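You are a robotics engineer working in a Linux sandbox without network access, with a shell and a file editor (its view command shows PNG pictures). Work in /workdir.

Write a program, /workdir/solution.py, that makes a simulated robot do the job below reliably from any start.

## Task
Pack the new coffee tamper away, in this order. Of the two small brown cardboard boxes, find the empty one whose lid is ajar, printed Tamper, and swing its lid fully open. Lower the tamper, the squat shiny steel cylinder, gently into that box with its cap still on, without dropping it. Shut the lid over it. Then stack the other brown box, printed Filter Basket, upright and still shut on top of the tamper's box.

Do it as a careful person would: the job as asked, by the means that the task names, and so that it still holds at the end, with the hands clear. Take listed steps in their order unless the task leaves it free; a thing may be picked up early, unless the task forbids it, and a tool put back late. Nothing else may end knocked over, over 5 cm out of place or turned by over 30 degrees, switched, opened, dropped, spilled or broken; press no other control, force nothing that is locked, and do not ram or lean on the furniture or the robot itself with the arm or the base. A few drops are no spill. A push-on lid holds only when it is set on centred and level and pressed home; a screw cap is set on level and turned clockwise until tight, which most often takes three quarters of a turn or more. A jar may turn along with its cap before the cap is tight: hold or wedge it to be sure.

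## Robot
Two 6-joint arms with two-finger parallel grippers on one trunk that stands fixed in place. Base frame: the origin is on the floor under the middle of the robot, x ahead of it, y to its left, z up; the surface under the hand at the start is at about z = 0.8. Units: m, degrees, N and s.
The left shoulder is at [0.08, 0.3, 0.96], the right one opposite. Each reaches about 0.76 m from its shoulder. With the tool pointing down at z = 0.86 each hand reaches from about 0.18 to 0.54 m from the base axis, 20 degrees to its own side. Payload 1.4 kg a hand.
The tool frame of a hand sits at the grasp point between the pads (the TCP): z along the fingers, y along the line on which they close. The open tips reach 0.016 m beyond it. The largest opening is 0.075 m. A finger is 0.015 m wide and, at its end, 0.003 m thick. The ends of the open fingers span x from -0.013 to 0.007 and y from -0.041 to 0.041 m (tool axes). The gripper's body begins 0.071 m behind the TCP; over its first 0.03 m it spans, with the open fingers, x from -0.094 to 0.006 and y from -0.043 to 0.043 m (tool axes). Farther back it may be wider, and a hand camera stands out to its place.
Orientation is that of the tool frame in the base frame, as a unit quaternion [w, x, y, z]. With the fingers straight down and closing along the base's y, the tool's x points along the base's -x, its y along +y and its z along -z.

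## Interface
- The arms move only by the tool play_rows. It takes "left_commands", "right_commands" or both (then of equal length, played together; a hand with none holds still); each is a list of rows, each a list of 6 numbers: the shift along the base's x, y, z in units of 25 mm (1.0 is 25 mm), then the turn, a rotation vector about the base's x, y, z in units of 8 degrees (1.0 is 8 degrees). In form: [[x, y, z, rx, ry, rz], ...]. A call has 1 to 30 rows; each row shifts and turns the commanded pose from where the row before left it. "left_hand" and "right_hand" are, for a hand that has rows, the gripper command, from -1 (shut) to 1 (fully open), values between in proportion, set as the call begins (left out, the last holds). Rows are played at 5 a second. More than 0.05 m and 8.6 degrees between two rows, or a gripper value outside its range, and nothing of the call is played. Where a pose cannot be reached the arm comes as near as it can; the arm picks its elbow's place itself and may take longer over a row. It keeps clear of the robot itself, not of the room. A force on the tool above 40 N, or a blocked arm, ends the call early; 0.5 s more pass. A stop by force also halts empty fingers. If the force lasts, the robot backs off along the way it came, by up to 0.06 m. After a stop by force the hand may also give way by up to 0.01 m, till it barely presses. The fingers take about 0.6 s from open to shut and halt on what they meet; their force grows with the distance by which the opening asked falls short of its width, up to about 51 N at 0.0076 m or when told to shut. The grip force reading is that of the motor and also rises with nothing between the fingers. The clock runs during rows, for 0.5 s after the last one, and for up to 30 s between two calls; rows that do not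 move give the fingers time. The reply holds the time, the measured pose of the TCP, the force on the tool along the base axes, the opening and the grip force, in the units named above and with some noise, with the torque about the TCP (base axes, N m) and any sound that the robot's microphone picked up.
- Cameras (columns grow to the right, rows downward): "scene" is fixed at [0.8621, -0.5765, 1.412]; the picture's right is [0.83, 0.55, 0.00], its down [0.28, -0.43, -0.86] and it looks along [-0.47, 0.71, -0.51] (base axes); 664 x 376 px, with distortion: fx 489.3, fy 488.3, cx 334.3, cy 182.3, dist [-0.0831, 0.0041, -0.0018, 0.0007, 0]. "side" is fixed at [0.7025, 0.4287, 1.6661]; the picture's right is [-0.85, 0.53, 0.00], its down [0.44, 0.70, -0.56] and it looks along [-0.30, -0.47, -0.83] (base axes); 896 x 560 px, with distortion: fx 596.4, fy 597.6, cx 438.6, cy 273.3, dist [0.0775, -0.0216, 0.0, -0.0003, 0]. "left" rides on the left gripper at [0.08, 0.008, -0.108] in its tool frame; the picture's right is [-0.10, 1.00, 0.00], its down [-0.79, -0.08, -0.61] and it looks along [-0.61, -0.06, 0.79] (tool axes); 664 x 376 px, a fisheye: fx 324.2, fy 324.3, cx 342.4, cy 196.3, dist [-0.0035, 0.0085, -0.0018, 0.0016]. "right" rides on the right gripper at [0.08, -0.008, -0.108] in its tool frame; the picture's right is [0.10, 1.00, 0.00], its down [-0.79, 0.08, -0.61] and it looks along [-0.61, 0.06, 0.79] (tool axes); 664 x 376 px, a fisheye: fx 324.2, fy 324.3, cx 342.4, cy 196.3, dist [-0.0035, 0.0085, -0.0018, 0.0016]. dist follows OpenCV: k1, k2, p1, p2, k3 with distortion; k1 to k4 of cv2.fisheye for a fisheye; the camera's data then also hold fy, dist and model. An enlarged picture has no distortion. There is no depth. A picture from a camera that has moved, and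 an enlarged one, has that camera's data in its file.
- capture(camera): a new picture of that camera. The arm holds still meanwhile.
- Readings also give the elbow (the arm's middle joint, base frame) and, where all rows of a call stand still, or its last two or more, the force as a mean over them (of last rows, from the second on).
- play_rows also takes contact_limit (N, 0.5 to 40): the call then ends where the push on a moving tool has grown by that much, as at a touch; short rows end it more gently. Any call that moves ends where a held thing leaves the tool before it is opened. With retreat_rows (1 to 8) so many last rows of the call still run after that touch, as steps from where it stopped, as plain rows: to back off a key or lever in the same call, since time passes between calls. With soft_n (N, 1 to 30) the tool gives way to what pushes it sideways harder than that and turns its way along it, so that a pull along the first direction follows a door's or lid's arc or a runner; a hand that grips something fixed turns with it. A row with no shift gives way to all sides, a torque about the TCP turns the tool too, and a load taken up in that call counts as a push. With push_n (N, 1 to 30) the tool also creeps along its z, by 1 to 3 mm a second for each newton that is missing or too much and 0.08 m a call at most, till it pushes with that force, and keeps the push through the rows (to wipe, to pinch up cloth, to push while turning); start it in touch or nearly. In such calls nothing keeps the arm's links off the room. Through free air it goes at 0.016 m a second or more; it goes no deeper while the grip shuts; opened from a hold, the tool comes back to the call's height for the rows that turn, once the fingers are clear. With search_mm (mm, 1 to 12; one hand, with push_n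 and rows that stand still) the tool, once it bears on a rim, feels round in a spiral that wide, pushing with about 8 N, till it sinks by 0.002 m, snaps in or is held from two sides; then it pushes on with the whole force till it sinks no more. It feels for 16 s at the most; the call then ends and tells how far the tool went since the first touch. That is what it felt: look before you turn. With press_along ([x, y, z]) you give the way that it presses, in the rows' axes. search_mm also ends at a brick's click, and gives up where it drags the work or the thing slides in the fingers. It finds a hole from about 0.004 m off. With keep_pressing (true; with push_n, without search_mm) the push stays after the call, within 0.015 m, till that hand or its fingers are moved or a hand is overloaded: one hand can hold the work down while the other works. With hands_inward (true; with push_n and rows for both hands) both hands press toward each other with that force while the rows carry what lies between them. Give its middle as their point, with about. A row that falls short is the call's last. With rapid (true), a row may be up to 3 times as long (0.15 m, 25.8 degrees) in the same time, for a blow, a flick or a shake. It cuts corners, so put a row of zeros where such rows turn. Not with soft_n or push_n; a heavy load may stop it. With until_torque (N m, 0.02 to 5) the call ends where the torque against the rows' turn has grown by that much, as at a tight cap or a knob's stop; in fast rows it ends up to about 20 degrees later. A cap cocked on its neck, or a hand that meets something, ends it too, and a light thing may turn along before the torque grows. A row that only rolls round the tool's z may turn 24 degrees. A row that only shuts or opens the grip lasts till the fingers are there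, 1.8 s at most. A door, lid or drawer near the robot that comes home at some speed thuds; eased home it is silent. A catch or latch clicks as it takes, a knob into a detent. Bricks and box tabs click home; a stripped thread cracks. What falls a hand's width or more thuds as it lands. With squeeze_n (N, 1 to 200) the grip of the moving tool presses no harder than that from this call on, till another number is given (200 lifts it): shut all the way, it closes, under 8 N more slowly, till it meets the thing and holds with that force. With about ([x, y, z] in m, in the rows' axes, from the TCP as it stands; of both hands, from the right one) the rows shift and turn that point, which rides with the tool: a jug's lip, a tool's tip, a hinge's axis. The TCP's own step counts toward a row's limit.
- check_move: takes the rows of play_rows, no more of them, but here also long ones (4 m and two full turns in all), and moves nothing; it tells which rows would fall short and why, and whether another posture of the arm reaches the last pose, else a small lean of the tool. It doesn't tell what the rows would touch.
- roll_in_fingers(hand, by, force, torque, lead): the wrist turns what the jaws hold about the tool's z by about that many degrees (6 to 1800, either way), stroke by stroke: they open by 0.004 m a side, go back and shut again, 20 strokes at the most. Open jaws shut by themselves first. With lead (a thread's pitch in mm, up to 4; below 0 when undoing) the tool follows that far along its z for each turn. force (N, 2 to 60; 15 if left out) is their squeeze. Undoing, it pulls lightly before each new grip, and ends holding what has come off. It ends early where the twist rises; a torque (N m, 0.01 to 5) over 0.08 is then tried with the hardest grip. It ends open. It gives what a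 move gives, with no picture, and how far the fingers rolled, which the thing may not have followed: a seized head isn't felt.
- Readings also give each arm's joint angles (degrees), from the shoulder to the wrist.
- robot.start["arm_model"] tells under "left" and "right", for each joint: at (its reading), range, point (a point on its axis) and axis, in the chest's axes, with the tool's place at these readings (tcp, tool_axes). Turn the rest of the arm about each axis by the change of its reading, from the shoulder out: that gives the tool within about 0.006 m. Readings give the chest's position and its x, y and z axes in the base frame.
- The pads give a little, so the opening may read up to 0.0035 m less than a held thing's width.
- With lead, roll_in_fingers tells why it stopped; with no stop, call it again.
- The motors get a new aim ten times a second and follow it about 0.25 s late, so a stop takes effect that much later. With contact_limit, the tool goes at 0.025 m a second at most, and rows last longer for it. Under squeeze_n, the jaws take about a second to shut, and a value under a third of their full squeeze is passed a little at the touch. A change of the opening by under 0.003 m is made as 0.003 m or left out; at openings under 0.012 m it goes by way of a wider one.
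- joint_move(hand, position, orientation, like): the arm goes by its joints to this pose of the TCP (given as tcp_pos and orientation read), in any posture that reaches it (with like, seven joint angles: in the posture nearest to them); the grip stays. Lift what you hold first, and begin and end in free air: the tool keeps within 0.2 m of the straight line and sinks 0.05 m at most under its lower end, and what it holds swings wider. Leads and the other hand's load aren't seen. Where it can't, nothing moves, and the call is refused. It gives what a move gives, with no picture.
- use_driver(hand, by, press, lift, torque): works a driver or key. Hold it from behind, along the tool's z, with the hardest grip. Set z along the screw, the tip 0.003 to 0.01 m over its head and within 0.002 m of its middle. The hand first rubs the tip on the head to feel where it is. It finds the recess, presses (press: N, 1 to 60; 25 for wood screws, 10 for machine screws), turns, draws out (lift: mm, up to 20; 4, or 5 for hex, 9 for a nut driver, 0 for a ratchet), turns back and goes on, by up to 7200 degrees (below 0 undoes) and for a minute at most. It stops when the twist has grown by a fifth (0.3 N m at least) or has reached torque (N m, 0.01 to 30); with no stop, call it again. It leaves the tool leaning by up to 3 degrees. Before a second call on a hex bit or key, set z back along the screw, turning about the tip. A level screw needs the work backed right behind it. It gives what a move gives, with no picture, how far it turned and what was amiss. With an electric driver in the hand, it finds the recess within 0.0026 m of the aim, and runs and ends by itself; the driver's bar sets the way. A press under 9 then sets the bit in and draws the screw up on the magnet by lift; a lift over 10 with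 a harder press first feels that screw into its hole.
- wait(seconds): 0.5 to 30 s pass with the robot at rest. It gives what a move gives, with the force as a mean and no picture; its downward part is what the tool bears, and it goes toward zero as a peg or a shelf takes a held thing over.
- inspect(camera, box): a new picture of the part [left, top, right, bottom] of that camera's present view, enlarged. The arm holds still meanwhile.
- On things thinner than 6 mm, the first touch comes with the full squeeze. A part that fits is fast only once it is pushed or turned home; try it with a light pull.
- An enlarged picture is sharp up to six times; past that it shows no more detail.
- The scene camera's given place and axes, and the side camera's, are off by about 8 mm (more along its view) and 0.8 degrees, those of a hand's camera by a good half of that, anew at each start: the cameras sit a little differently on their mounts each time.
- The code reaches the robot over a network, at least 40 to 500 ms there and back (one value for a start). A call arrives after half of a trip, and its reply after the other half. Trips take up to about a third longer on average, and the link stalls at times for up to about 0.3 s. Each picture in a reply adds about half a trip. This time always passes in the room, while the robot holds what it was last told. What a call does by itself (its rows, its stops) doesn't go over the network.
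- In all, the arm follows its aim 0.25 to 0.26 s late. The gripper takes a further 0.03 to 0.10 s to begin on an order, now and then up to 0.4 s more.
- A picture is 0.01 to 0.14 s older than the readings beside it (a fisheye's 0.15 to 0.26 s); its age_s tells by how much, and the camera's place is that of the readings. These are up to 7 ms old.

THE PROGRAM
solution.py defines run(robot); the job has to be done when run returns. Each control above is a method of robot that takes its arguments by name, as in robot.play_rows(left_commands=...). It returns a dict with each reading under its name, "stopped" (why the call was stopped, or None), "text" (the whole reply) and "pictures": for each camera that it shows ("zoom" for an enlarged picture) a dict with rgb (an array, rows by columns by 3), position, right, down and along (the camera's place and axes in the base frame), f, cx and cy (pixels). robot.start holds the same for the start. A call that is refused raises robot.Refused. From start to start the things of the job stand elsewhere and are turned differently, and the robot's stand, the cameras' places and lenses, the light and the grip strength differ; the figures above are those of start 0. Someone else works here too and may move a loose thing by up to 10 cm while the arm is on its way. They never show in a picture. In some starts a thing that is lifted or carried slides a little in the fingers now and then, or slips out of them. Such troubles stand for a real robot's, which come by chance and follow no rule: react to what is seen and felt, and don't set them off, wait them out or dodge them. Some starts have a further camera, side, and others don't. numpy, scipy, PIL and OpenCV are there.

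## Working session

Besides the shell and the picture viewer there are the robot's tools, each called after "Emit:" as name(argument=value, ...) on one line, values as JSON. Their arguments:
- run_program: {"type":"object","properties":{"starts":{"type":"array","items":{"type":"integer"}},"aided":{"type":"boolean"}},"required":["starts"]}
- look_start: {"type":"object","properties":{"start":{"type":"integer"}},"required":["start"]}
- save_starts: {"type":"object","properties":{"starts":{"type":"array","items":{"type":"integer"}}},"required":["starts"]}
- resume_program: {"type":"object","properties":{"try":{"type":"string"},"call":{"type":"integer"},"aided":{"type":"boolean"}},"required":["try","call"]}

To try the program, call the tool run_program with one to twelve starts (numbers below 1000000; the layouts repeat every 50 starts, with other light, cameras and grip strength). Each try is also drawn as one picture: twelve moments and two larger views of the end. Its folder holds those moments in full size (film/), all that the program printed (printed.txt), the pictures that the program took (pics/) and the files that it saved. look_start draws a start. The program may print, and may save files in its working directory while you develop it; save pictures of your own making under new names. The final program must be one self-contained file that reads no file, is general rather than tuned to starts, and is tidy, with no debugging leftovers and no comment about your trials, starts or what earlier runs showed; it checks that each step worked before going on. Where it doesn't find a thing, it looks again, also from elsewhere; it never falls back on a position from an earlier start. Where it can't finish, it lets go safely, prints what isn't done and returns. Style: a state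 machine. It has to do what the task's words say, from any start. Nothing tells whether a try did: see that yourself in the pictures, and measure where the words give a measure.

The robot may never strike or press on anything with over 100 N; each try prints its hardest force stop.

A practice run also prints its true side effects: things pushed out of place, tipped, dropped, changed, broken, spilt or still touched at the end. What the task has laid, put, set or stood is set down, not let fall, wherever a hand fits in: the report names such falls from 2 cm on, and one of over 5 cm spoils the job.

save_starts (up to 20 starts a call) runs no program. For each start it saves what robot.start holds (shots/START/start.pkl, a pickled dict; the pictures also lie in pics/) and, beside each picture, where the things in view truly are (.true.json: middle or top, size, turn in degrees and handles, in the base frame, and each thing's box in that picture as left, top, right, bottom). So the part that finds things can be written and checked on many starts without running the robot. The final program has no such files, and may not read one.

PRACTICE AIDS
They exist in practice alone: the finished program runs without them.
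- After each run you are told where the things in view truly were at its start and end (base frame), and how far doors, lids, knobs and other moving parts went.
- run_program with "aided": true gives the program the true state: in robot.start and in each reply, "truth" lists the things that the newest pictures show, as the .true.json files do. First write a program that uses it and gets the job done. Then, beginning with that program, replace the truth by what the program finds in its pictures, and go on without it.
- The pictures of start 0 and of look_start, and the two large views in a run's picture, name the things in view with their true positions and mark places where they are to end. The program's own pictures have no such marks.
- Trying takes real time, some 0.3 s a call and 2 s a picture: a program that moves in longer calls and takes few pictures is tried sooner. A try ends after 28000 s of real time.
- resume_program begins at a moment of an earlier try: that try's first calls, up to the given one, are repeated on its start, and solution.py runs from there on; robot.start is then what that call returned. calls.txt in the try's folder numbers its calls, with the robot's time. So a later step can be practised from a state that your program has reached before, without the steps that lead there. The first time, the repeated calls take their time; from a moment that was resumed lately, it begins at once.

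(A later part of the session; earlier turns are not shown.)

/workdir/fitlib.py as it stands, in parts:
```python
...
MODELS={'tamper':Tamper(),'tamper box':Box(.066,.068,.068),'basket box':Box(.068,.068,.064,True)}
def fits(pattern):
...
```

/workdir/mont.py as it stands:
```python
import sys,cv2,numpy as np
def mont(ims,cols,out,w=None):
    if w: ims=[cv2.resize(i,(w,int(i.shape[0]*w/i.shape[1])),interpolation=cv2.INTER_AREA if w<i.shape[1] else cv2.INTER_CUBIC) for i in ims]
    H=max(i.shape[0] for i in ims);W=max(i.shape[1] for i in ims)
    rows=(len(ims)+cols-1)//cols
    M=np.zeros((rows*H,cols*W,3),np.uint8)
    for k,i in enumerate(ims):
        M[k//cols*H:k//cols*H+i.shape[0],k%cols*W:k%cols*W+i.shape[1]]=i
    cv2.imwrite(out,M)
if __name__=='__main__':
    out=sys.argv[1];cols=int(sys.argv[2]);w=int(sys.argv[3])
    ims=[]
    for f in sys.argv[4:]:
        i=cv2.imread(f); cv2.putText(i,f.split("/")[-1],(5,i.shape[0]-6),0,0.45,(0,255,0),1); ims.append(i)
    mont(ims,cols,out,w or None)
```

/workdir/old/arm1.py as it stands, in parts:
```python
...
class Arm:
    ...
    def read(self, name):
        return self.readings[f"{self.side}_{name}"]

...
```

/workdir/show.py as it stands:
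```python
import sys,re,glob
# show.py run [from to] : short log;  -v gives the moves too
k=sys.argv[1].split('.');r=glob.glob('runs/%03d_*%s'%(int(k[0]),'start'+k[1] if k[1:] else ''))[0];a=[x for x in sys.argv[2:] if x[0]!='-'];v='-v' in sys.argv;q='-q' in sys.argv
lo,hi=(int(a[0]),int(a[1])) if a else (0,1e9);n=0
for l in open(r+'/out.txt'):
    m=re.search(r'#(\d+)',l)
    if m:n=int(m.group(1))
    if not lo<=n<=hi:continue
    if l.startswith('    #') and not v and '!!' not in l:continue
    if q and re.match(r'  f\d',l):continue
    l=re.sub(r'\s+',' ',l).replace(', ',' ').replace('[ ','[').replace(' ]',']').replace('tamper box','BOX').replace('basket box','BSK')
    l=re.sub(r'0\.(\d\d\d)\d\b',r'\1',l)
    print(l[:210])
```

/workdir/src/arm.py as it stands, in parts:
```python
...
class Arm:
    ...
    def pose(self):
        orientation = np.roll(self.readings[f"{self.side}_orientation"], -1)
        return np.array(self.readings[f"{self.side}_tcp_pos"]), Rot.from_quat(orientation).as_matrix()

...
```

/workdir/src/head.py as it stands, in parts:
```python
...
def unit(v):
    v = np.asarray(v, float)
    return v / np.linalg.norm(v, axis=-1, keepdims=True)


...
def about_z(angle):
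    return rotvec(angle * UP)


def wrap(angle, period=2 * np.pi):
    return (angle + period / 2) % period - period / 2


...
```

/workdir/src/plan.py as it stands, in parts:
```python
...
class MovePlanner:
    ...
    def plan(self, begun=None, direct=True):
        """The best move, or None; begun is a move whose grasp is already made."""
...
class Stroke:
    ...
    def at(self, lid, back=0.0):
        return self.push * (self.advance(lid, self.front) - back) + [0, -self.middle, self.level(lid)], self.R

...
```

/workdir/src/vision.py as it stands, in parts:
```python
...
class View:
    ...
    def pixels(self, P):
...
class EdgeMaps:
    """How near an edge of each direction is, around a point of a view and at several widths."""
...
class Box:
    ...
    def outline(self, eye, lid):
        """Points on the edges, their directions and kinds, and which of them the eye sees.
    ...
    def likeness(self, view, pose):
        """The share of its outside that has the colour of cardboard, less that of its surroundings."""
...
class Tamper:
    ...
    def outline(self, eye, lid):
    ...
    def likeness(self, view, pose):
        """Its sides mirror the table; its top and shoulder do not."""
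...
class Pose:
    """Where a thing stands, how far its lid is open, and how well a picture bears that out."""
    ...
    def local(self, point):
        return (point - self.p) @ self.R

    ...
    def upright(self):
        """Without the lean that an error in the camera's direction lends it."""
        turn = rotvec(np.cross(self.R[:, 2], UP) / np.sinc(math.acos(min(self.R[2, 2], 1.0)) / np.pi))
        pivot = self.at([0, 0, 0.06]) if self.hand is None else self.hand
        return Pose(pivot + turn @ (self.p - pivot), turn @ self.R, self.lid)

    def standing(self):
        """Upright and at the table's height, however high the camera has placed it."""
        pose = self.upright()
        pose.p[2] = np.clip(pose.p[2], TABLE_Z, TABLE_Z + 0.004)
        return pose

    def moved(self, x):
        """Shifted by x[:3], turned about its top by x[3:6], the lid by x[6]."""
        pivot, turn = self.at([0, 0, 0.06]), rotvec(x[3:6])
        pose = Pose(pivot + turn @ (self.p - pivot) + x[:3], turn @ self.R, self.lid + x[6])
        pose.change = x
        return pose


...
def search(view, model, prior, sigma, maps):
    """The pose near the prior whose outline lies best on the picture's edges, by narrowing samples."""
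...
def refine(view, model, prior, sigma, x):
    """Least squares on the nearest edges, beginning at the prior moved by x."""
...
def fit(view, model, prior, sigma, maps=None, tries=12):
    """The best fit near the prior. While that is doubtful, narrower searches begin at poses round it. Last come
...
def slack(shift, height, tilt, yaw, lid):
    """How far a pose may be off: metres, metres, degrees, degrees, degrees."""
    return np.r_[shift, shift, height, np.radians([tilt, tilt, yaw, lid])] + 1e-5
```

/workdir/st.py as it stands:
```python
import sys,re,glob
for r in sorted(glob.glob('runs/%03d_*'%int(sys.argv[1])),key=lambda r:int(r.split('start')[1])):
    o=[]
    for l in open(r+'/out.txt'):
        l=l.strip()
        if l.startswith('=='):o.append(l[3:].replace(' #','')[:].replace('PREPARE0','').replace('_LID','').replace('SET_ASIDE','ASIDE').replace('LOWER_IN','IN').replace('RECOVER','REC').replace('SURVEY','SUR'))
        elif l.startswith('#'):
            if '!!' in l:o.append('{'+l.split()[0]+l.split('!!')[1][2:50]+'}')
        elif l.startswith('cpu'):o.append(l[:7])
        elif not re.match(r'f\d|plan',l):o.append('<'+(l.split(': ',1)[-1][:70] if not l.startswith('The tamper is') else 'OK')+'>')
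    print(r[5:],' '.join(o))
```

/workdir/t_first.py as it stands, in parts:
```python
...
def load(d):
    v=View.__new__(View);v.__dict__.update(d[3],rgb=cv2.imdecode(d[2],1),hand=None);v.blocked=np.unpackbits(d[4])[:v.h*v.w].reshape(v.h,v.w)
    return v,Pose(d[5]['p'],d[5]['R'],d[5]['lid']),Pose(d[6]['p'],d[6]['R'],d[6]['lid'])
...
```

```bash
cd /workdir && python3 st.py 30 | cut -c1-220; sed -n '135,537p' src/vision.py
```

```text
030_start72  SUR6 OPEN12 PICK35 ASIDE46 PICK63 IN72 SHUT100 PICK131 ASIDE145 PICK158 STACK170 CHECK190 <OK> cpu 31 
030_start119  SUR6 OPEN12 PICK37 ASIDE50 PICK66 IN79 SHUT110 {#137'heard: thud']} PICK143 ASIDE156 PICK176 STACK188 CHECK205 <OK> cpu 32 
030_start238  SUR6 OPEN12 PICK34 ASIDE45 PICK60 IN77 SHUT108 {#130'heard: thud']} PICK135 STACK146 CHECK164 <OK> cpu 39 
030_start244  SUR6 OPEN12 <the tamper box isn't where it was last seen> REC17 SUR21 OPEN29 PICK47 ASIDE66 PICK78 IN90 SHUT125 {#146'heard: thud']} PICK151 STACK161 CHECK178 <OK> cpu 37 
030_start245  SUR6 OPEN12 PICK30 ASIDE45 PICK57 IN66 SHUT100 {#125'heard: thud']} PICK131 NUDGE134 PICK149 STACK158 CHECK174 <OK> cpu 41 
030_start246  SUR6 OPEN12 <the tamper box isn't where it was last seen> REC21 SUR25 OPEN30 PICK52 ASIDE77 PICK90 IN104 SHUT166 PICK195 STACK207 CHECK223 <OK> cpu 51 
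030_start247  SUR6 OPEN12 PICK32 ASIDE53 PICK63 IN71 SHUT97 {#117'heard: thud']} PICK124 STACK139 CHECK156 <OK> cpu 31 
030_start248  SUR6 OPEN12 <the tamper box isn't where it was last seen> REC21 SUR25 OPEN32 PICK54 ASIDE72 PICK90 IN102 SHUT134 {#158'heard: thud']} <the tamper box isn't where it was last seen> REC164 SUR168 PICK172 STAC
    a, b, c = g[:, :-2], g[:, 1:-1], g[:, 2:]
    merit = np.where((b >= a) & (b > c), np.sqrt(b) * np.exp(-0.7 * (s / reach) ** 2), 0)
    i, j = np.arange(len(uv)), merit.argmax(1)
    a, b, c, found = a[i, j], b[i, j], c[i, j], merit[i, j] > 0
    offset = s[j] + 0.25 * (a - c) / np.minimum(a - 2 * b + c, -1e-9)
    return np.where(found, offset, 0), np.where(found, b, 0)


class EdgeMaps:
    """How near an edge of each direction is, around a point of a view and at several widths."""

    def __init__(self, view, point, radius, pixel=0.001):
        scale = view.scale(point)
        self.zoom = min(1.0, 1 / (pixel * scale))
        self.per_metre = scale * self.zoom
        centre = view.pixels(point)
        size = np.array([view.w, view.h])
        self.corner = np.clip(centre - radius * scale, 0, size - 16).astype(int)
        end = np.clip(centre + radius * scale, self.corner + 16, size).astype(int)
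        crop = np.s_[self.corner[1]:end[1], self.corner[0]:end[0]]
        rgb = cv2.resize(view.rgb[crop], None, fx=self.zoom, fy=self.zoom, interpolation=cv2.INTER_AREA)
        free = cv2.resize(1 - view.blocked[crop], rgb.shape[1::-1], interpolation=cv2.INTER_NEAREST)
        feat = features(rgb, 0.7)
        gx, gy = cv2.Sobel(feat, -1, 1, 0) / 8, cv2.Sobel(feat, -1, 0, 1) / 8
        x, y = np.meshgrid(np.arange(-5, 6), np.arange(-5, 6))
        self.sharp = []
        for angle in np.arange(BINS) * np.pi / BINS:
            c, s = np.cos(angle), np.sin(angle)
            along = np.exp(-(x * c + y * s) ** 2 / 0.7 - (y * c - x * s) ** 2 / 14).astype(np.float32)
            across = np.linalg.norm(cv2.filter2D(gx * np.float32(c) + gy * np.float32(s), -1, along / along.sum()), axis=2)
            other = np.linalg.norm(gy * np.float32(c) - gx * np.float32(s), axis=2)
            e = np.maximum(across - 0.6 * cv2.GaussianBlur(other, (0, 0), 1.5) - 0.004, 0)
            self.sharp.append(e / (e + 0.03) * free)
        self.free, self.levels = free, {}

    def level(self, width):
        if width not in self.levels:
            maps = [cv2.GaussianBlur(cv2.dilate(m, disc(width)), (0, 0), 0.5 + 0.6 * width) for m in self.sharp]
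            maps = [m - 0.6 * cv2.blur(m, (8 * width + 13,) * 2) for m in maps]
            neutral = 0.12
            self.levels[width] = np.pad(np.where(self.free > 0, maps, neutral), ((0, 0), (1, 1), (1, 1)),
                                        constant_values=neutral).astype(np.float32)
        return self.levels[width]

    def score(self, uv, n, width):
        maps = self.level(width)
        bins = np.round(np.arctan2(n[..., 1], n[..., 0]) / np.pi * BINS).astype(int) % BINS
        at = (uv - self.corner + 0.5) * self.zoom + 1
        u = np.clip(at[..., 0], 0, maps.shape[2] - 1).astype(int)
        v = np.clip(at[..., 1], 0, maps.shape[1] - 1).astype(int)
        return maps[bins, v, u].mean(-1)


# ---------------------------------------------------------------- models of the things

def segment(a, b, kind=STEP, trim=0.003, step=0.004):
    """Points along a straight edge, with their direction and kind."""
    length = np.linalg.norm(b - a)
    trim = min(trim, length / 4)
    s = np.linspace(trim, length - trim, max(2, round(length / step)))
    return a + s[:, None] * (b - a) / length, np.tile((b - a) / length, (len(s), 1)), np.full(len(s), kind)


def behind_panels(P, eye, panels):
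    """Which of the points a rectangle (corner, side, side) hides from the eye."""
    hidden = np.zeros(len(P), bool)
    ray = unit(eye - P)
    for o, u, v, n in panels:
        gap, slope = (o - P) @ n, ray @ n
        along = gap / np.where(abs(slope) < 1e-6, 1e-6, slope)
        Q = P + along[:, None] * ray - o
        a, b = Q @ u / (u @ u), Q @ v / (v @ v)
        hidden |= (along > 0) & (abs(gap) > 0.0016) & (abs(a - 0.5) < 0.51) & (abs(b - 0.5) < 0.51)
    return hidden


def from_block(*beyond):
    """Signed distance from a block, given how far the points lie beyond its faces along each axis."""
    beyond = np.array(beyond)
    return np.linalg.norm(np.maximum(beyond, 0), axis=0) + np.minimum(beyond.max(0), 0)


def peaks(score, least, count):
    """Places on the table where a score over GRID is highest, best first."""
    score = np.where(WORK_AREA, score, -1).astype(np.float32)
    top = (score >= cv2.dilate(score, disc(9))) & (score > least)
    places = []
    for place in GRID[top][np.argsort(-score[top])]:
        if all(np.linalg.norm(place - other) > 0.045 for other in places):
            places.append(place)
    return places[:count]


class Box:
    """A carton with a hinged lid. Origin under its middle; x away from the hinge, y along it."""

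    WALL, FLAP = 0.0015, 0.014
    trust = 0.55        # the least merit of a fit that is believed where the thing was expected

    def __init__(self, depth, width, height, shut=False):
        self.a, self.b, self.height, self.shut = depth / 2, width / 2, height, shut
        self.hinge = np.array([-self.a + 0.0005, 0, height + 0.001])
        self.lid_length = depth - 0.002
        self.yaws = np.radians(np.arange(0, 90 if shut else 360, 22.5))

    def seat(self, inside):
        """Where a thing stands in this box or on it."""
        return (0.002 if inside else self.height + 0.002) * UP

    def lid_edges(self, lid):
        """The middles of the lid's fold and of its flap's free edge."""
        fold = self.hinge + self.lid_length * np.array([np.cos(lid), 0, np.sin(lid)])
        return fold, fold + self.FLAP * np.array([np.sin(lid), 0, -np.cos(lid)])

    def panels(self, lid):
        """The four walls, the lid and its flap, each as corner, side, side and outward normal."""
        a, b = self.a, self.b
        foot = np.array([[a, -b, 0], [a, b, 0], [-a, b, 0], [-a, -b, 0]])
        normals = np.array([[1.0, 0, 0], [0, 1, 0], [-1, 0, 0], [0, -1, 0]])
        top = (self.height + self.WALL * self.shut) * UP
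        fold, edge = self.lid_edges(lid)
        side, slim = np.array([0, b, 0]), np.array([0, b - 0.002, 0])
        return [(foot[i], foot[(i + 1) % 4] - foot[i], top, normals[i]) for i in range(4)] + [
            (self.hinge - side, 2 * side, fold - self.hinge, unit(fold - edge)),
            (fold - slim, 2 * slim, edge - fold, unit(fold - self.hinge))]

    def outline(self, eye, lid):
        """Points on the edges, their directions and kinds, and which of them the eye sees.
        Under a wide open lid the rim is lit, and its inner edge is the plainest."""
        panels, lines, wide = self.panels(lid), [], lid > np.pi / 2
        facing = [unit(eye - corner) @ normal > 0.03 for corner, _, _, normal in panels[:4]]
        for i, (p, along, top, normal) in enumerate(panels[:4]):
            inner = wide or facing[i] and i != 2 and not self.shut
            rim = p + top + inner * (0.0005 * (i == 2) * (UP - normal) - self.WALL * normal)
            lines.append((rim + along, rim, DARKER if wide else STEP))
            if facing[i]:
                lines.append((p, p + along, STEP))
            if facing[i] or facing[i - 1]:
                lines.append((p, p + top, STEP))
        if not self.shut:
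            (p, across, out, normal), (q, slim, flap, _) = panels[4:]
            p, q = (p, q) + wide * 0.001 * (1.2 * normal - unit(out))
            lines += [(a, b, STEP) for a, b in (
                (p, p + out), (p + across, p + across + out), (p + out, p + across + out),
                (q + flap + 0.05 * slim, q + flap + 0.95 * slim), (q, q + 0.8 * flap), (q + slim, q + slim + 0.8 * flap))]
        P, T, kind = map(np.concatenate, zip(*itertools.starmap(segment, lines)))
        return P, T, kind, ~behind_panels(P, eye, panels[:4] if self.shut else panels)

    def likeness(self, view, pose):
        """The share of its outside that has the colour of cardboard, less that of its surroundings."""
        eye, panels = pose.local(view.p), self.panels(pose.lid)
        steps = block_points([0.1, 0.1, 0], [0.9, 0.9, 0], 5)[::5]
        P = np.vstack([corner + steps @ np.array([u, v, normal]) for i, (corner, u, v, normal) in enumerate(panels[:5])
                       if unit(eye - corner) @ normal > 0.1 or i == 4])
        inside, shown = view.sample(view.cardboard, pose.at(P[~behind_panels(P, eye, panels)]))
        angles = np.linspace(0, 2 * np.pi, 32, endpoint=False)
        ring = np.stack([np.cos(angles), np.sin(angles), 0 * angles], 1) * 0.06 + 0.035 * UP
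        around, free = view.sample(view.cardboard, pose.at(ring[~behind_panels(ring, eye, panels)]))
        return inside[shown].sum() / max(shown.sum(), 8) - 0.3 * around[free].sum() / max(free.sum(), 4)

    def distance(self, P, lid):
        x, y, z = P.T
        body = from_block(abs(x) - self.a, abs(y) - self.b, z - self.height - self.WALL)
        if self.shut:
            return body
        walls = np.maximum(body, -from_block(abs(x) - self.a + self.WALL, abs(y) - self.b + self.WALL, self.WALL - z))
        out = (P - self.hinge) @ [np.cos(lid), 0, np.sin(lid)]
        under = (P - self.hinge) @ [np.sin(lid), 0, -np.cos(lid)]
        return np.minimum.reduce([
            walls, from_block(abs(out - self.lid_length / 2) - self.lid_length / 2, abs(y) - self.b, abs(under)),
            from_block(abs(out - self.lid_length), abs(y) - self.b, abs(under - self.FLAP / 2) - self.FLAP / 2)])

    def hull(self, lid=0.0):
        edges = [edge + [0, y, 0] for edge in self.lid_edges(lid) for y in (-self.b, self.b)]
        return np.vstack([block_points([-self.a, -self.b, 0], [self.a, self.b, self.height])] + edges)

    def screens(self, lid):
        """Convex parts that hide what lies behind them."""
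        if self.shut:
            return [self.hull()]
        return [np.array([corner, corner + u, corner + u + v, corner + v]) for corner, u, v, _ in self.panels(lid)]

    @staticmethod
    def candidates(view):
        """Places where a box-sized patch of cardboard shows."""
        card, shown = (m.astype(np.float32) for m in view.sample(view.cardboard, GRID + 0.05 * UP))
        inner = disc(6).astype(np.float32)
        ring = (disc(17) - np.pad(disc(13), 4)).astype(np.float32)
        share = [cv2.filter2D(card * shown, -1, k) / np.maximum(cv2.filter2D(shown, -1, k), 0.6 * k.sum())
                 for k in (inner, ring)]
        return peaks(cv2.GaussianBlur(share[0] - share[1], (0, 0), 2), 0.3, 5)


class Tamper:
    """The tamper standing on its cap, narrow end up. Origin under its middle."""

    height, radius, neck, shoulder = 0.065, 0.029, 0.0245, 0.050
    yaws = [0.0]
    trust = 0.48
    RINGS = ((0.0245, 0.065, STEP), (0.0248, 0.051, DARKER), (0.0288, 0.024, RIDGE), (0.0283, 0.0005, STEP))

    def outline(self, eye, lid):
        heading, distance = np.arctan2(eye[1], eye[0]), max(np.hypot(eye[0], eye[1]), 0.03)
        parts = []
        for radius, z, kind in self.RINGS:
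            whole = z == self.height and eye[2] > z + 0.01
            span = np.pi * 47 / 48 if whole else 0.92 * np.arccos(radius / distance)
            t = heading + np.linspace(-span, span, 48 if whole else 20)
            P = np.stack([radius * np.cos(t), radius * np.sin(t), np.full(len(t), z)], 1)
            kind = STEP if kind == DARKER and eye[2] < z + 0.25 * distance else kind
            parts.append((P, np.stack([np.sin(t), -np.cos(t), 0 * t], 1), np.full(len(t), kind)))
        for radius, low, high in ((self.radius, 0.002, 0.045), (self.neck, 0.054, self.height)):
            for side in (-1, 1):
                t = heading + side * np.arccos(radius / distance)
                at = radius * np.array([np.cos(t), np.sin(t), 0])
                parts.append(segment(at + low * UP, at + high * UP, STEP, 0.001))
        P, T, kind = (np.concatenate(x) for x in zip(*parts))
        return P, T, kind, np.ones(len(P), bool)

    def likeness(self, view, pose):
        """Its sides mirror the table; its top and shoulder do not."""
        eye = pose.local(view.p)
        t = np.arctan2(eye[1], eye[0]) + np.linspace(-0.9, 0.9, 25)
        P = np.stack([0.0268 * np.cos(t), 0.0268 * np.sin(t), np.full(len(t), 0.0485)], 1)
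        if unit(eye - self.height * UP)[2] > 0.25:
            P = np.vstack([P, block_points([-0.014, -0.014, self.height], [0.014, 0.014, self.height], 5)[::5]])
        bare, shown = view.sample(view.bare, pose.at(P))
        return (shown & ~bare).sum() / max(shown.sum(), 8)

    def distance(self, P, lid):
        r, z = np.hypot(P[:, 0], P[:, 1]), P[:, 2]
        return np.minimum(from_block(r - self.radius, z - self.shoulder), from_block(r - self.neck, z - self.height))

    def hull(self, lid=0.0):
        t = np.linspace(0, 2 * np.pi, 16, endpoint=False)
        rings = ((self.radius, 0), (self.radius, self.shoulder), (self.neck, self.height))
        return np.vstack([np.stack([r * np.cos(t), r * np.sin(t), np.full(16, z)], 1) for r, z in rings])

    def screens(self, lid):
        return [self.hull()]

    def candidates(self, view):
        """Places where its outline lies on edges and its top differs from the table."""
        maps = EdgeMaps(view, GRID[80, 120], 2.0, 0.0015)
        bare, shown = view.sample(view.bare, GRID + self.height * UP)
        top = cv2.filter2D((shown & ~bare).astype(np.float32), -1, disc(4) / disc(4).sum())
        likely, score = (top > 0.6) & WORK_AREA, np.zeros(top.shape)
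        for i in range(0, len(GRID), 10):
            for j in range(0, GRID.shape[1], 10):
                tile = np.s_[i:i + 10, j:j + 10]
                if likely[tile].any():
                    places = GRID[tile][likely[tile]]
                    uv, n, _, J = linearise(view, self, Pose(places.mean(0)))
                    moved = uv + np.tensordot(places - places.mean(0), J[:3], 1)
                    score[tile][likely[tile]] = maps.score(moved, n, 1)
        return peaks(score, 0.1, 6)


# ---------------------------------------------------------------- fitting models to pictures

class Pose:
    """Where a thing stands, how far its lid is open, and how well a picture bears that out."""

    def __init__(self, p, R=np.eye(3), lid=0.0):
        self.p, self.R, self.lid = np.array(p, float), R, lid
        self.support = self.lid_support = self.seen = self.merit = 0.0
        self.hand = None        # where the tool was, if a hand's camera saw it
        self.change = None      # how it was moved from the pose that it stems from

    @property
    def yaw(self):
        return np.arctan2(self.R[1, 0], self.R[0, 0])

    @property
    def rank(self):
        """An open box has all the edges of a shut one and more, so a raised lid counts by how well it shows."""
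        return self.merit + 0.5 * (self.lid_support - 0.5) * (self.lid > LID_RAISED)

    def at(self, local):
        return self.p + np.asarray(local) @ self.R.T

    def local(self, point):
        return (point - self.p) @ self.R

    def tool(self, local):
        """A tool pose given in this thing's frame, in the base frame.
        A lean that stems from the hand's being askew turns the tool, but not its way there."""
        return (self if self.hand is None else self.upright()).at(local[0]), self.R @ local[1]

    def upright(self):
        """Without the lean that an error in the camera's direction lends it."""
        turn = rotvec(np.cross(self.R[:, 2], UP) / np.sinc(math.acos(min(self.R[2, 2], 1.0)) / np.pi))
        pivot = self.at([0, 0, 0.06]) if self.hand is None else self.hand
        return Pose(pivot + turn @ (self.p - pivot), turn @ self.R, self.lid)

    def standing(self):
        """Upright and at the table's height, however high the camera has placed it."""
        pose = self.upright()
        pose.p[2] = np.clip(pose.p[2], TABLE_Z, TABLE_Z + 0.004)
        return pose

    def moved(self, x):
        """Shifted by x[:3], turned about its top by x[3:6], the lid by x[6]."""
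        pivot, turn = self.at([0, 0, 0.06]), rotvec(x[3:6])
        pose = Pose(pivot + turn @ (self.p - pivot) + x[:3], turn @ self.R, self.lid + x[6])
        pose.change = x
        return pose


def linearise(view, model, pose):
    """The model's visible edge points in the picture, and how they move with the pose."""
    eye = pose.local(view.p)
    P, T, kind, visible = model.outline(eye, pose.lid)
    swung = model.outline(eye, pose.lid + 1e-4)[0]
    P, T, kind, swung = P[visible], T[visible], kind[visible], swung[visible]
    world = pose.at(P)
    uv, n = view.normals(world, T @ pose.R.T)
    arm = world - pose.at([0, 0, 0.06])
    shifted = [world + 1e-4 * e for e in np.eye(3)] + [world + 1e-4 * np.cross(e, arm) for e in np.eye(3)]
    J = (view.pixels(np.array(shifted + [pose.at(swung)])) - uv) / 1e-4
    return uv, n, kind, J


def search(view, model, prior, sigma, maps):
    """The pose near the prior whose outline lies best on the picture's edges, by narrowing samples."""
    rng = np.random.default_rng(0)
    mean, cov = np.zeros(7), np.diag(sigma ** 2)
    first = int(np.clip(0.35 * sigma[:3].max() * maps.per_metre, 1, 5))
    for width in np.linspace(first, 0.6, 8).round().astype(int):
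        uv, n, _, J = linearise(view, model, prior.moved(mean))
        x = rng.multivariate_normal(mean, cov, 2500 if width == first else 900)
        moved = uv + ((x - mean) @ J.reshape(7, -1)).reshape(len(x), -1, 2)
        merit = maps.score(moved, n, width) - 0.003 * ((x / sigma) ** 2).sum(1)
        best = x[np.argsort(-merit)[:25]]
        mean = best[:8].mean(0)
        cov = 0.7 * (best - mean).T @ (best - mean) / len(best) + 0.15 * cov + np.diag((0.03 * sigma) ** 2)
    return mean


def refine(view, model, prior, sigma, x):
    """Least squares on the nearest edges, beginning at the prior moved by x."""
    per_mm = view.scale(prior.at([0, 0, 0.05])) / 1000
    for reach_mm in (2.5, 1.8, 1.2, 1.2):
        reach = max(reach_mm * per_mm, 1.0 + reach_mm / 2)
        uv, n, kind, J = linearise(view, model, prior.moved(x))
        shown = view.shows(uv)
        if shown.sum() < 12:
            return prior.moved(x)
        offset, strength = find_edges(view.features, uv[shown], n[shown], reach, kind[shown])
        A = (J[:, shown] * n[shown]).sum(2).T
        noise = max(0.5 * per_mm, 0.8)
        trust = strength ** 2 / (strength ** 2 + 0.03 ** 2) / noise ** 2
        dx = np.zeros(7)
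        for _ in range(5):
            w = trust / (1 + ((offset - A @ dx) / (0.35 * reach)) ** 2)
            H = A.T @ (w[:, None] * A) + np.diag(sigma ** -2.0)
            dx = np.linalg.solve(H, A.T @ (w * offset) - x / sigma ** 2)
        x = x + dx
    pose = prior.moved(x)
    match = np.exp(-0.5 * ((offset - A @ dx) / (1.1 * noise)) ** 2) * trust * noise ** 2
    on_lid = abs(J[6, shown]).sum(1) > 0.01
    pose.support = float(match.mean())
    pose.lid_support = float((match[on_lid].sum() + 2) / (on_lid.sum() + 4))
    pose.seen = float(shown.mean())
    pose.merit = pose.support * min(1.0, pose.seen / 0.3) * min(1.0, pose.lid_support / 0.42)
    pose.hand = view.hand
    return pose


def fit(view, model, prior, sigma, maps=None, tries=12):
    """The best fit near the prior. While that is doubtful, narrower searches begin at poses round it. Last come
    poses nearer to the camera and farther, as the two edges of a thin wall are easily taken for each other."""
    def worth(pose):
        return pose.merit + 0.5 * pose.lid_support - 0.007 * ((pose.change / sigma) ** 2).sum()

    maps = maps or EdgeMaps(view, prior.at([0, 0, 0.05]), 0.1 + 3 * sigma[:3].max())
    fits = [refine(view, model, prior, sigma, x) for x in (search(view, model, prior, sigma, maps), np.zeros(7))]
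    for x in np.random.default_rng(0).normal(size=(tries, 7)) * 0.8 * sigma:
        if max(pose.support for pose in fits) > model.trust + 0.14:
            break
        fits.append(refine(view, model, prior, sigma, x + search(view, model, prior.moved(x), sigma / 2, maps)))
    x, ray = max(fits, key=worth).change, np.r_[unit(prior.at([0, 0, 0.06]) - view.p), np.zeros(4)]
    fits += [refine(view, model, prior, sigma, x + by * sigma[2] * ray) for by in (-0.65, 0.65, -1.3, 1.3)[:tries]]
    return max(fits, key=worth)


def recognise(view, model, place, yaws, lids):
    """The best fit near a place, at any of the yaws; further lids are tried only while it is doubtful."""
    sigma = slack(0.012, 0.008, 3 if view.fisheye else 1, 8, 6)
    maps, fits = EdgeMaps(view, place + 0.05 * UP, 0.14), []
    for lid in lids:
        for yaw in yaws:
            fits.append(fit(view, model, Pose(place, about_z(yaw), lid), sigma, maps, 3 // len(yaws)))
            fits[-1].merit *= model.likeness(view, fits[-1]) * min(fits[-1].seen / 0.6, 1)
        best = max(fits, key=lambda pose: pose.rank)
        if best.rank > 0.72 or max(pose.support for pose in fits) < 0.45:
            break
    return best


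def slack(shift, height, tilt, yaw, lid):
    """How far a pose may be off: metres, metres, degrees, degrees, degrees."""
    return np.r_[shift, shift, height, np.radians([tilt, tilt, yaw, lid])] + 1e-5
```

```bash
cd /workdir && grep -B1 -h -H "isn't where" runs/02[7-9]*/out.txt runs/03*/out.txt | grep " f[0-9]" | sed 's/runs\///; s/\/out.txt-//; s/tamper box/BOX/; s/basket box/BSK/; s/yaw.*lid/lid/' | cut -c1-170; python3 show.py 30.248 156 166 | cut -c1-190
```

```text
027_start72  f9 #19 fit BOX [ 569.6 -199.2  794.3] lid 41.6 m0.20 s0.23 l0.37 v0.95 ERR [-78.7  57.3  -4.9] y-0.7 l-0.1
027_start97  f10 #21 fit BOX [ 488.3 -271.1  809.3] lid 42.1 m0.22 s0.28 l0.33 v0.86 ERR [-5.3 66.9  8.4] y-2.7 l-1.2
028_start119  f12 #36 fit BOX [ 590.3 -164.7  802.4] lid 180.8 m0.53 s0.53 l0.72 v0.75 ERR [59.5 -6.4  5.9] y-3.2 l128.7
028_start119  f68 #126 fit BOX [ 466.6 -155.9  794.8] lid 177.2 m0.53 s0.53 l0.69 v0.85 ERR [-69.7  -3.5  -5.8] y-2.8 l125.1
028_start119  f88 #171 fit BOX [ 466.4 -157.4  799.1] lid 178.4 m0.42 s0.42 l0.67 v0.92 ERR [-57.1  -8.8   5.4] y-0.2 l126.3
028_start119  f107 #215 fit BOX [ 468.1 -157.5  798.7] lid 179.9 m0.47 s0.47 l0.73 v0.96 ERR [-57.7  -7.8   3.6] y-0.4 l127.8
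028_start119  f128 #260 fit BOX [ 470.  -155.6  792.2] lid 179.6 m0.51 s0.51 l0.73 v0.92 ERR [-73.1  -5.  -11. ] y-2.5 l127.5
028_start230  f17 #37 fit tamper [706.1  43.5 813.4] lid 0.0 m0.41 s0.41 l0.50 v1.00 ERR [ 0.2 -9.2  1.8] y0.0 l0.0
028_start230  f21 #48 fit tamper [702.9  46.1 815.4] lid 0.0 m0.47 s0.47 l0.50 v1.00 ERR [ -3.8 -11.    4.5] y0.0 l0.0
028_start230  f25 #59 fit tamper [703.1  43.3 814.1] lid 0.0 m0.44 s0.44 l0.50 v1.00 ERR [ 1.  -7.5  5.2] y0.0 l0.0
028_start230  f29 #70 fit tamper [704.7  42.1 813.3] lid 0.0 m0.45 s0.45 l0.50 v1.00 ERR [ 1.5 -8.8  3.3] y-0.0 l0.0
028_start230  f33 #81 fit tamper [700.1  72.1 792.7] lid 0.0 m0.40 s0.40 l0.50 v0.90 ERR [  1.2  20.  -11.1] y-0.0 l0.0
029_start119  f30 #83 fit BOX [ 593.3 -149.7  788.6] lid 153.1 m0.11 s0.18 l0.26 v0.37 ERR [-124.4    9.4  -11.6] y3.0 l4.5
029_start230  f34 #75 fit BOX [458.9  38.1 809.1] lid 151.8 m0.50 s0.50 l0.72 v0.45 ERR [26.9 33.9  5.9] y-1.7 l1.8
029_start238  f10 #21 fit BOX [ 379.5 -210.5  805.5] lid 39.8 m0.28 s0.28 l0.45 v0.90 ERR [55.1 28.6  5.4] y3.7 l-3.0
029_start238  f103 #265 fit BOX [ 334.7 -248.4  822.3] lid -0.5 m0.36 s0.36 l0.48 v0.61 ERR [  4.8 -10.2  27.2] y-14.2 l-0.5
029_start238  f107 #275 fit BOX [ 350.4 -245.4  797.5] lid 13.3 m0.41 s0.41 l0.64 v0.54 ERR [16.4 -4.3  3.4] y-8.4 l13.3
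029_start244  f9 #20 fit BOX [ 371.  -173.1  819.6] lid 48.9 m0.31 s0.31 l0.44 v0.93 ERR [-8.4 81.4 18.3] y2.5 l6.8
030_start244  f8 #17 fit BOX [ 367.1 -163.7  815.4] lid 44.1 m0.12 s0.18 l0.28 v0.86 ERR [ 46.1 -33.4  13.6] y-4.2 l1.7
030_start246  f10 #21 fit BOX [ 456.  -178.1  810.4] lid 47.2 m0.18 s0.30 l0.25 v0.94 ERR [12.6 71.  10.2] y2.3 l5.5
030_start248  f10 #21 fit BOX [457.5 -96.1 802.4] lid 41.6 m0.41 s0.41 l0.50 v0.83 ERR [ 55.9 -34.9   2.1] y-3.2 l-0.5
030_start248  f58 #164 fit BOX [399.2 -53.2 806.5] lid -1.0 m0.52 s0.52 l0.53 v0.85 ERR [ 7.4 11.9  5. ] y-5.9 l-1.0
 #158 t294 l n7 [441 -0.007 890] lag [-0.4 -1.2 -1.2] F [0.0 0.0 3.5] op 074 0.0 | B[402 -64 834]/0 L-0.0 [637 320 832]/0 !! ['heard: thud'] 
 f58 #164 fit BOX [399.2 -53.2 806.5] yaw 47.1 tilt [4.1 0.4] lid -1.0 m0.52 s0.52 l0.53 v0.85 ERR [7.4 11.9 5.] y-5.9 l-1.0 
SHUT_LID: the BOX isn't where it was last seen 
== RECOVER #164 
```

```bash
cd /workdir && cat > t_wide.py <<'EOF'
from fitlib import *
import time
exec(open('src/plan.py').read())
from devlib import *
WIDE=slack(0.017,0.015,3,6,6)
def tp(f):
    t=f['truth']['tamper box'];return Pose(np.array(t['centre'])-[0,0,.034],about_z(np.radians(t['yaw']+90)),np.radians(f['truth']['tamper box lid']['now']))
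ims=[]
for run,idx in (('029_start238',(103,107)),('029_start230',(34,)),('030_start248',(58,))):
    last=None
    for r,i,f,c,v,p in fits('runs/'+run):
        if f['name']!='tamper box':continue
        if i in idx:
            m=MODELS['tamper box'];prior=last.standing();prior.lid=tp(f).lid
            for name,sg,tries in(('wide',WIDE,12),('wide40',WIDE,40),('wider',slack(.025,.018,3,7,6),40)):
                t0=time.time();q=fit(v,m,prior,sg,None,tries)
                print(r,i,name,((q.upright().p-tp(f).p)*1000).round(),((q.p-prior.p)*1000).round(),'m%.2f s%.2f v%.2f'%(q.merit,q.support,q.seen),'lid %.0f'%np.degrees(q.lid),'%.1fs'%(time.time()-t0))
            im=(255*(v.rgb[:,:,::-1]/255.)**.7).astype(np.uint8);im[v.blocked>0]=im[v.blocked>0]*.8
            P,T,k,vis=m.outline(q.local(v.p),q.lid)
            for u in v.pixels(q.at(P[vis])):cv2.circle(im,tuple(u.round().astype(int)),1,(0,255,0),-1)
            ims.append(im)
        if p.merit>.55:last=p
cv2.imwrite('v/a.png',np.vstack([np.hstack(ims[i:i+2]) for i in range(0,len(ims),2)]))
EOF
python3 t_wide.py
```

```text
029_start238 103 wide [  8. -20.  11.] [ 14. -15.   7.] m0.46 s0.46 v0.54 lid 6 0.9s
029_start238 103 wide40 [  6.  14. -30.] [ 12.  22. -34.] m0.52 s0.87 v0.18 lid -0 2.0s
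029_start238 103 wider [  7.  19. -27.] [ 13.  27. -31.] m0.52 s0.87 v0.18 lid -0 1.8s
029_start238 107 wide [ 25. -26.   6.] [ 12. -10.   6.] m0.60 s0.60 v0.63 lid -1 0.9s
029_start238 107 wide40 [  7.  17. -25.] [ -7.  38. -25.] m0.74 s0.74 v0.36 lid -0 1.9s
029_start238 107 wider [  8.  19. -24.] [ -6.  40. -24.] m0.74 s0.74 v0.36 lid -0 0.4s
029_start230 34 wide [ 31.  28. -13.] [ 22.  16. -12.] m0.54 s0.54 v0.43 lid 150 0.7s
029_start230 34 wide40 [ 23.  32. -13.] [ 15.  20. -12.] m0.53 s0.53 v0.37 lid 150 2.0s
029_start230 34 wider [ 24.  32. -14.] [ 16.  20. -13.] m0.53 s0.53 v0.37 lid 150 2.0s
030_start248 58 wide [2. 4. 1.] [-2. -0.  1.] m0.64 s0.64 v0.87 lid -1 1.2s
030_start248 58 wide40 [2. 4. 1.] [-2. -0.  1.] m0.64 s0.64 v0.87 lid -1 3.5s
030_start248 58 wider [2. 4. 1.] [-2. -0.  1.] m0.64 s0.64 v0.87 lid -1 3.0s
```

View /workdir/v/a.png

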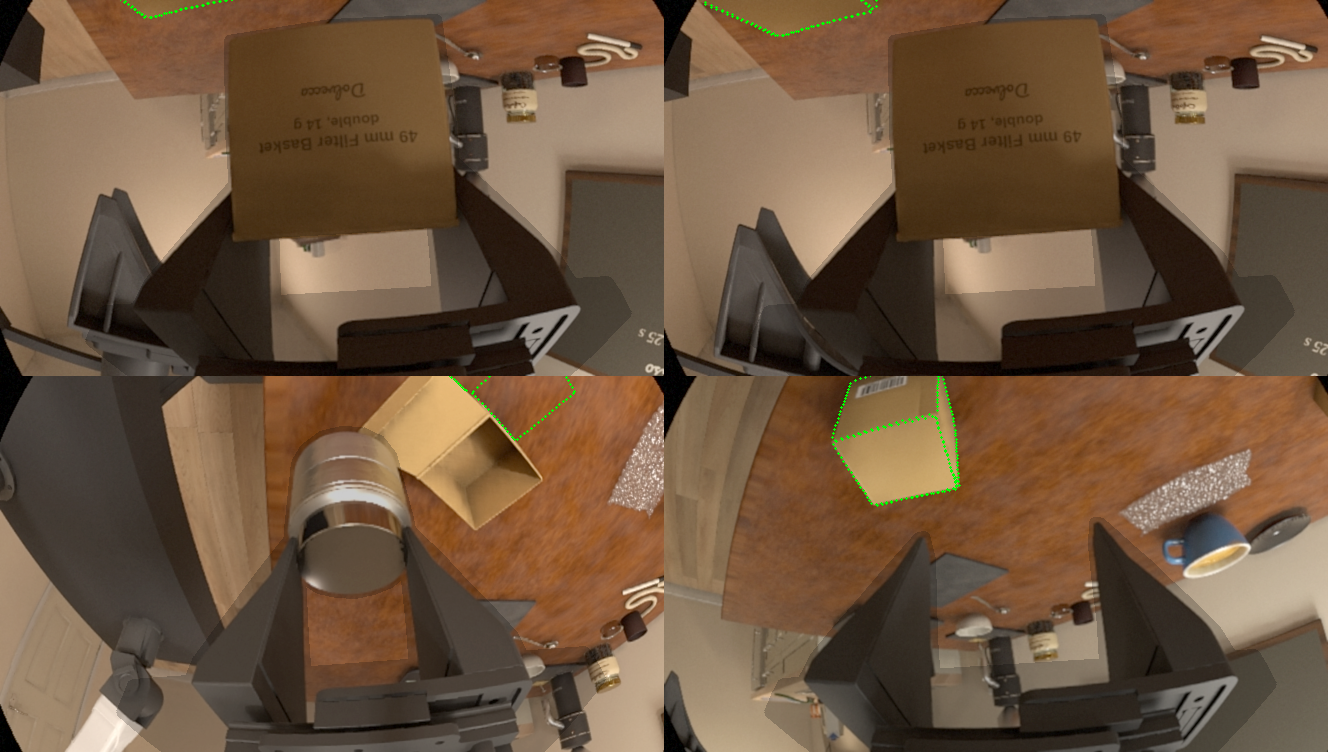

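```bash
cd /workdir && cat > t_piv.py <<'EOF'
import pickle,glob,os
for f in('head','vision','arm'):exec(open(f'src/{f}.py').read())
rows=[]
for r in sorted(glob.glob('runs/02[4-9]*start*')+glob.glob('runs/03*start*')):
    if not os.path.exists(r+'/fits.pkl') or r.endswith(('029_start238','029_start242')):continue
    log,st=pickle.load(open(r+'/log.pkl','rb'));F=pickle.load(open(r+'/fits.pkl','rb'))
    for i,f in enumerate(F):
        name,k,s,pics=log[f['n']-1]
        if name!='capture' or k['camera'] not in('left','right') or f['merit']<.65 or f['fn']!='fit':continue
        side=k['camera'];t=f['truth'].get({'tamper':'coffee tamper'}.get(f['name'],f['name']))
        if not t:continue
        tp=np.array(t['centre'])-[0,0,.04 if f['name']=='tamper' else t['size'][2]/2]
        if tp[2]>.807 or (t['tilt']%180>2 and t['tilt']%180<178):continue
        p=np.array(s[side+'_tcp_pos']);R=Rot.from_quat(np.roll(s[side+'_orientation'],-1)).as_matrix()
        P=Pose(f['p'],f['R']);P.hand=p
        if np.linalg.norm(P.upright().p-tp)>.06:continue
        rows.append(dict(run=r[5:],i=i,name=f['name'],side=side,p=p,R=R,P=P,tp=tp,load=s[side+'_finger_force']>8 and s[side+'_opening']>.04,yaw=wrap(P.upright().yaw-np.radians(t['yaw']),np.pi/2)))
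pickle.dump([dict(x,P=(x['P'].p,x['P'].R)) for x in rows],open('v/piv.pkl','wb'))
print(len(rows))
def rms(e):return (np.sqrt(np.mean(np.square(e),0))*1000).round(1)
print('raw',rms([x['P'].p-x['tp'] for x in rows]))
for d in(0,.05,.1,.14,.18,.22,.26):
    e=[]
    for x in rows:
        x['P'].hand=x['p']-d*x['R'][:,2];e.append(x['P'].upright().p-x['tp'])
    print(d,rms(e),np.percentile(np.linalg.norm(e,axis=1),[50,90,99]).round(3))
print('tilt',np.degrees(np.sqrt(np.mean([x['P'].R[:2,2]**2 for x in rows],0))),'yaw',np.degrees(np.std([x['yaw'] for x in rows if x['name']!='tamper'])))
EOF
python3 t_piv.py
```

```text
1514
raw [5.3 7.3 7.5]
0 [3.9 5.  6.5] [0.006 0.015 0.026]
0.05 [4.4 4.7 5.6] [0.006 0.013 0.023]
0.1 [5.3 4.7 4.9] [0.007 0.013 0.022]
0.14 [6.2 5.  4.3] [0.008 0.014 0.021]
0.18 [7.2 5.4 4. ] [0.008 0.015 0.022]
0.22 [8.2 6.  3.8] [0.009 0.016 0.024]
0.26 [9.3 6.7 3.9] [0.01  0.018 0.027]
tilt [2.11277313 1.85217002] yaw 1.9446693383879674
```

```bash
cd /workdir && cat > t_wide2.py <<'EOF'
from fitlib import *
import time
WIDE=slack(0.017,0.015,3,6,6)
fit0=fit
def fit1(view, model, prior, sigma, maps=None, tries=12):
    def worth(pose):
        return pose.merit + 0.5 * pose.lid_support - 0.007 * ((pose.change / sigma) ** 2).sum()
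    maps = maps or EdgeMaps(view, prior.at([0, 0, 0.05]), 0.1 + 3 * sigma[:3].max())
    fits = [refine(view, model, prior, sigma, x) for x in (search(view, model, prior, sigma, maps), np.zeros(7))]
    starts=np.random.default_rng(0).normal(size=(2*tries, 7)) * 0.8 * sigma
    a=np.arange(tries)*2*np.pi*5/tries
    starts[tries:]*=0.6
    starts[tries:,:2]=2.1*sigma[0]*np.c_[np.cos(a),np.sin(a)]
    for x in starts:
        if max(pose.support for pose in fits) > model.trust + 0.14:
            break
        fits.append(refine(view, model, prior, sigma, x + search(view, model, prior.moved(x), sigma / 2, maps)))
    x, ray = max(fits, key=worth).change, np.r_[unit(prior.at([0, 0, 0.06]) - view.p), np.zeros(4)]
    fits += [refine(view, model, prior, sigma, x + by * sigma[2] * ray) for by in (-0.65, 0.65, -1.3, 1.3)[:tries]]
    return max(fits, key=worth)
rng=np.random.default_rng(int(sys.argv[1]));res={}
for pat in sys.argv[2:]:
  for run in sorted(glob.glob(pat)):
    lines=open(run+'/out.txt').read().split('\n');want=set();arm=False
    for l in lines:
        if l.startswith(('== LOWER_IN','== STACK','== OPEN_LID')):arm=True
        elif arm and ' fit tamper box' in l:want.add(int(l.split()[0][1:]));arm=False
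    for r,i,f,c,v,p in fits(run):
        if i not in want or p.merit<.6:continue
        v.hand=v.p+0.1*v.R[:,2];p.hand=v.hand
        for off in (0.025,0.04,0.09):
            a=rng.uniform(0,7);prior=p.standing();prior.p[:2]+=off*np.array([np.cos(a),np.sin(a)]);m=MODELS['tamper box']
            for name,fn in(('old',fit0),('new',fit1)):
                t0=time.time();q=fn(v,m,prior,WIDE);e=np.linalg.norm(q.p-p.p)
                res.setdefault((off,name),[]).append((q.merit>m.trust and e<.012,q.merit>m.trust and e>=.012,time.time()-t0))
for k,x in res.items():print(k,len(x),'ok %.2f false %.2f t %.1f'%tuple(np.mean(x,0)))
EOF
(python3 t_wide2.py 0 'runs/030*' 'runs/029_start23[0569]' > v/w1.txt & python3 t_wide2.py 1 'runs/028_start2*' 'runs/029_start24[13]' > v/w2.txt; wait); cat v/w1.txt v/w2.txt
```

```text
(0.025, 'old') 39 ok 1.00 false 0.00 t 0.5
(0.025, 'new') 39 ok 1.00 false 0.00 t 0.6
(0.04, 'old') 39 ok 0.92 false 0.08 t 0.6
(0.04, 'new') 39 ok 0.97 false 0.03 t 0.7
(0.09, 'old') 39 ok 0.05 false 0.15 t 1.6
(0.09, 'new') 39 ok 0.13 false 0.18 t 2.9
(0.025, 'old') 31 ok 1.00 false 0.00 t 0.4
(0.025, 'new') 31 ok 1.00 false 0.00 t 0.5
(0.04, 'old') 31 ok 1.00 false 0.00 t 0.4
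(0.04, 'new') 31 ok 1.00 false 0.00 t 0.4
(0.09, 'old') 31 ok 0.06 false 0.13 t 1.9
(0.09, 'new') 31 ok 0.13 false 0.19 t 3.5
```

```bash
cd /workdir && python3 - <<'EOF'
s=open('t_wide2.py').read()
s=s.replace("for off in (0.025,0.04,0.09):","print('T %.2f'%MODELS['tamper box'].likeness(v,p),r,i,'m%.2f v%.2f'%(p.merit,1))\n        for off in (0.05,0.07,0.09):")
s=s.replace("(('old',fit0),('new',fit1))","(('new',fit1),)")
s=s.replace("                res.setdefault","                if q.merit>m.trust and e>=.012:print('F %.2f'%m.likeness(v,q),r,i,'e%.0f m%.2f v%.2f lid%.0f/%.0f'%(e*1000,q.merit,q.seen,np.degrees(q.lid),np.degrees(p.lid)),'chi %.1f'%np.linalg.norm(q.change/WIDE))\n                res.setdefault")
open('t_wide3.py','w').write(s)
EOF
(python3 t_wide3.py 0 'runs/030*' 'runs/029_start23[0569]' > v/w1.txt & python3 t_wide3.py 1 'runs/028_start2*' 'runs/029_start24[13]' > v/w2.txt; wait); cat v/w1.txt v/w2.txt | grep '^T' | sort | head -8; cat v/w1.txt v/w2.txt | grep -v '^T' | sort -r
```

```text
T 0.83 030_start244 63 m0.76 v1.00
T 0.84 030_start247 56 m0.77 v1.00
T 0.86 030_start119 32 m0.74 v1.00
T 0.88 028_start232 7 m0.82 v1.00
T 0.89 028_start226 7 m0.83 v1.00
T 0.89 029_start230 64 m0.82 v1.00
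T 0.90 029_start230 39 m0.73 v1.00
T 0.90 030_start246 74 m0.83 v1.00
F 0.95 028_start227 50 e20 m0.62 v0.59 lid5/-1 chi 3.5
F 0.89 030_start238 55 e35 m0.81 v0.30 lid-0/-0 chi 1.3
F 0.60 030_start247 31 e140 m0.58 v0.39 lid155/152 chi 2.0
F 0.59 030_start244 38 e71 m0.63 v0.66 lid177/152 chi 4.7
F 0.57 029_start239 55 e67 m0.55 v0.82 lid-1/-0 chi 4.5
F 0.50 030_start245 59 e132 m0.71 v0.55 lid-10/-1 chi 4.3
F 0.48 028_start229 30 e68 m0.64 v0.46 lid147/151 chi 3.7
F 0.44 030_start238 31 e65 m0.69 v0.65 lid174/150 chi 4.3
F 0.41 028_start231 26 e68 m0.61 v0.68 lid173/151 chi 3.8
F 0.40 030_start245 59 e112 m0.70 v0.74 lid-1/-1 chi 4.5
F 0.39 028_start231 26 e71 m0.62 v0.68 lid173/151 chi 4.5
F 0.31 030_start247 56 e95 m0.56 v0.66 lid-1/-1 chi 0.8
F 0.12 030_start119 66 e119 m0.65 v0.48 lid-0/-0 chi 1.9
F 0.00 028_start226 54 e143 m0.63 v0.21 lid-1/-1 chi 4.0
F -0.15 028_start227 32 e70 m0.66 v0.31 lid151/151 chi 1.8
F -0.13 028_start229 51 e94 m0.56 v0.31 lid0/-0 chi 1.2
F -0.05 028_start225 46 e65 m0.65 v0.43 lid-1/-0 chi 2.0
(0.09, 'new') 39 ok 0.13 false 0.18 t 2.8
(0.09, 'new') 31 ok 0.13 false 0.19 t 3.4
(0.07, 'new') 39 ok 0.85 false 0.03 t 1.6
(0.07, 'new') 31 ok 0.94 false 0.03 t 1.5
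(0.05, 'new') 39 ok 0.97 false 0.03 t 0.8
(0.05, 'new') 31 ok 0.97 false 0.03 t 0.6
```

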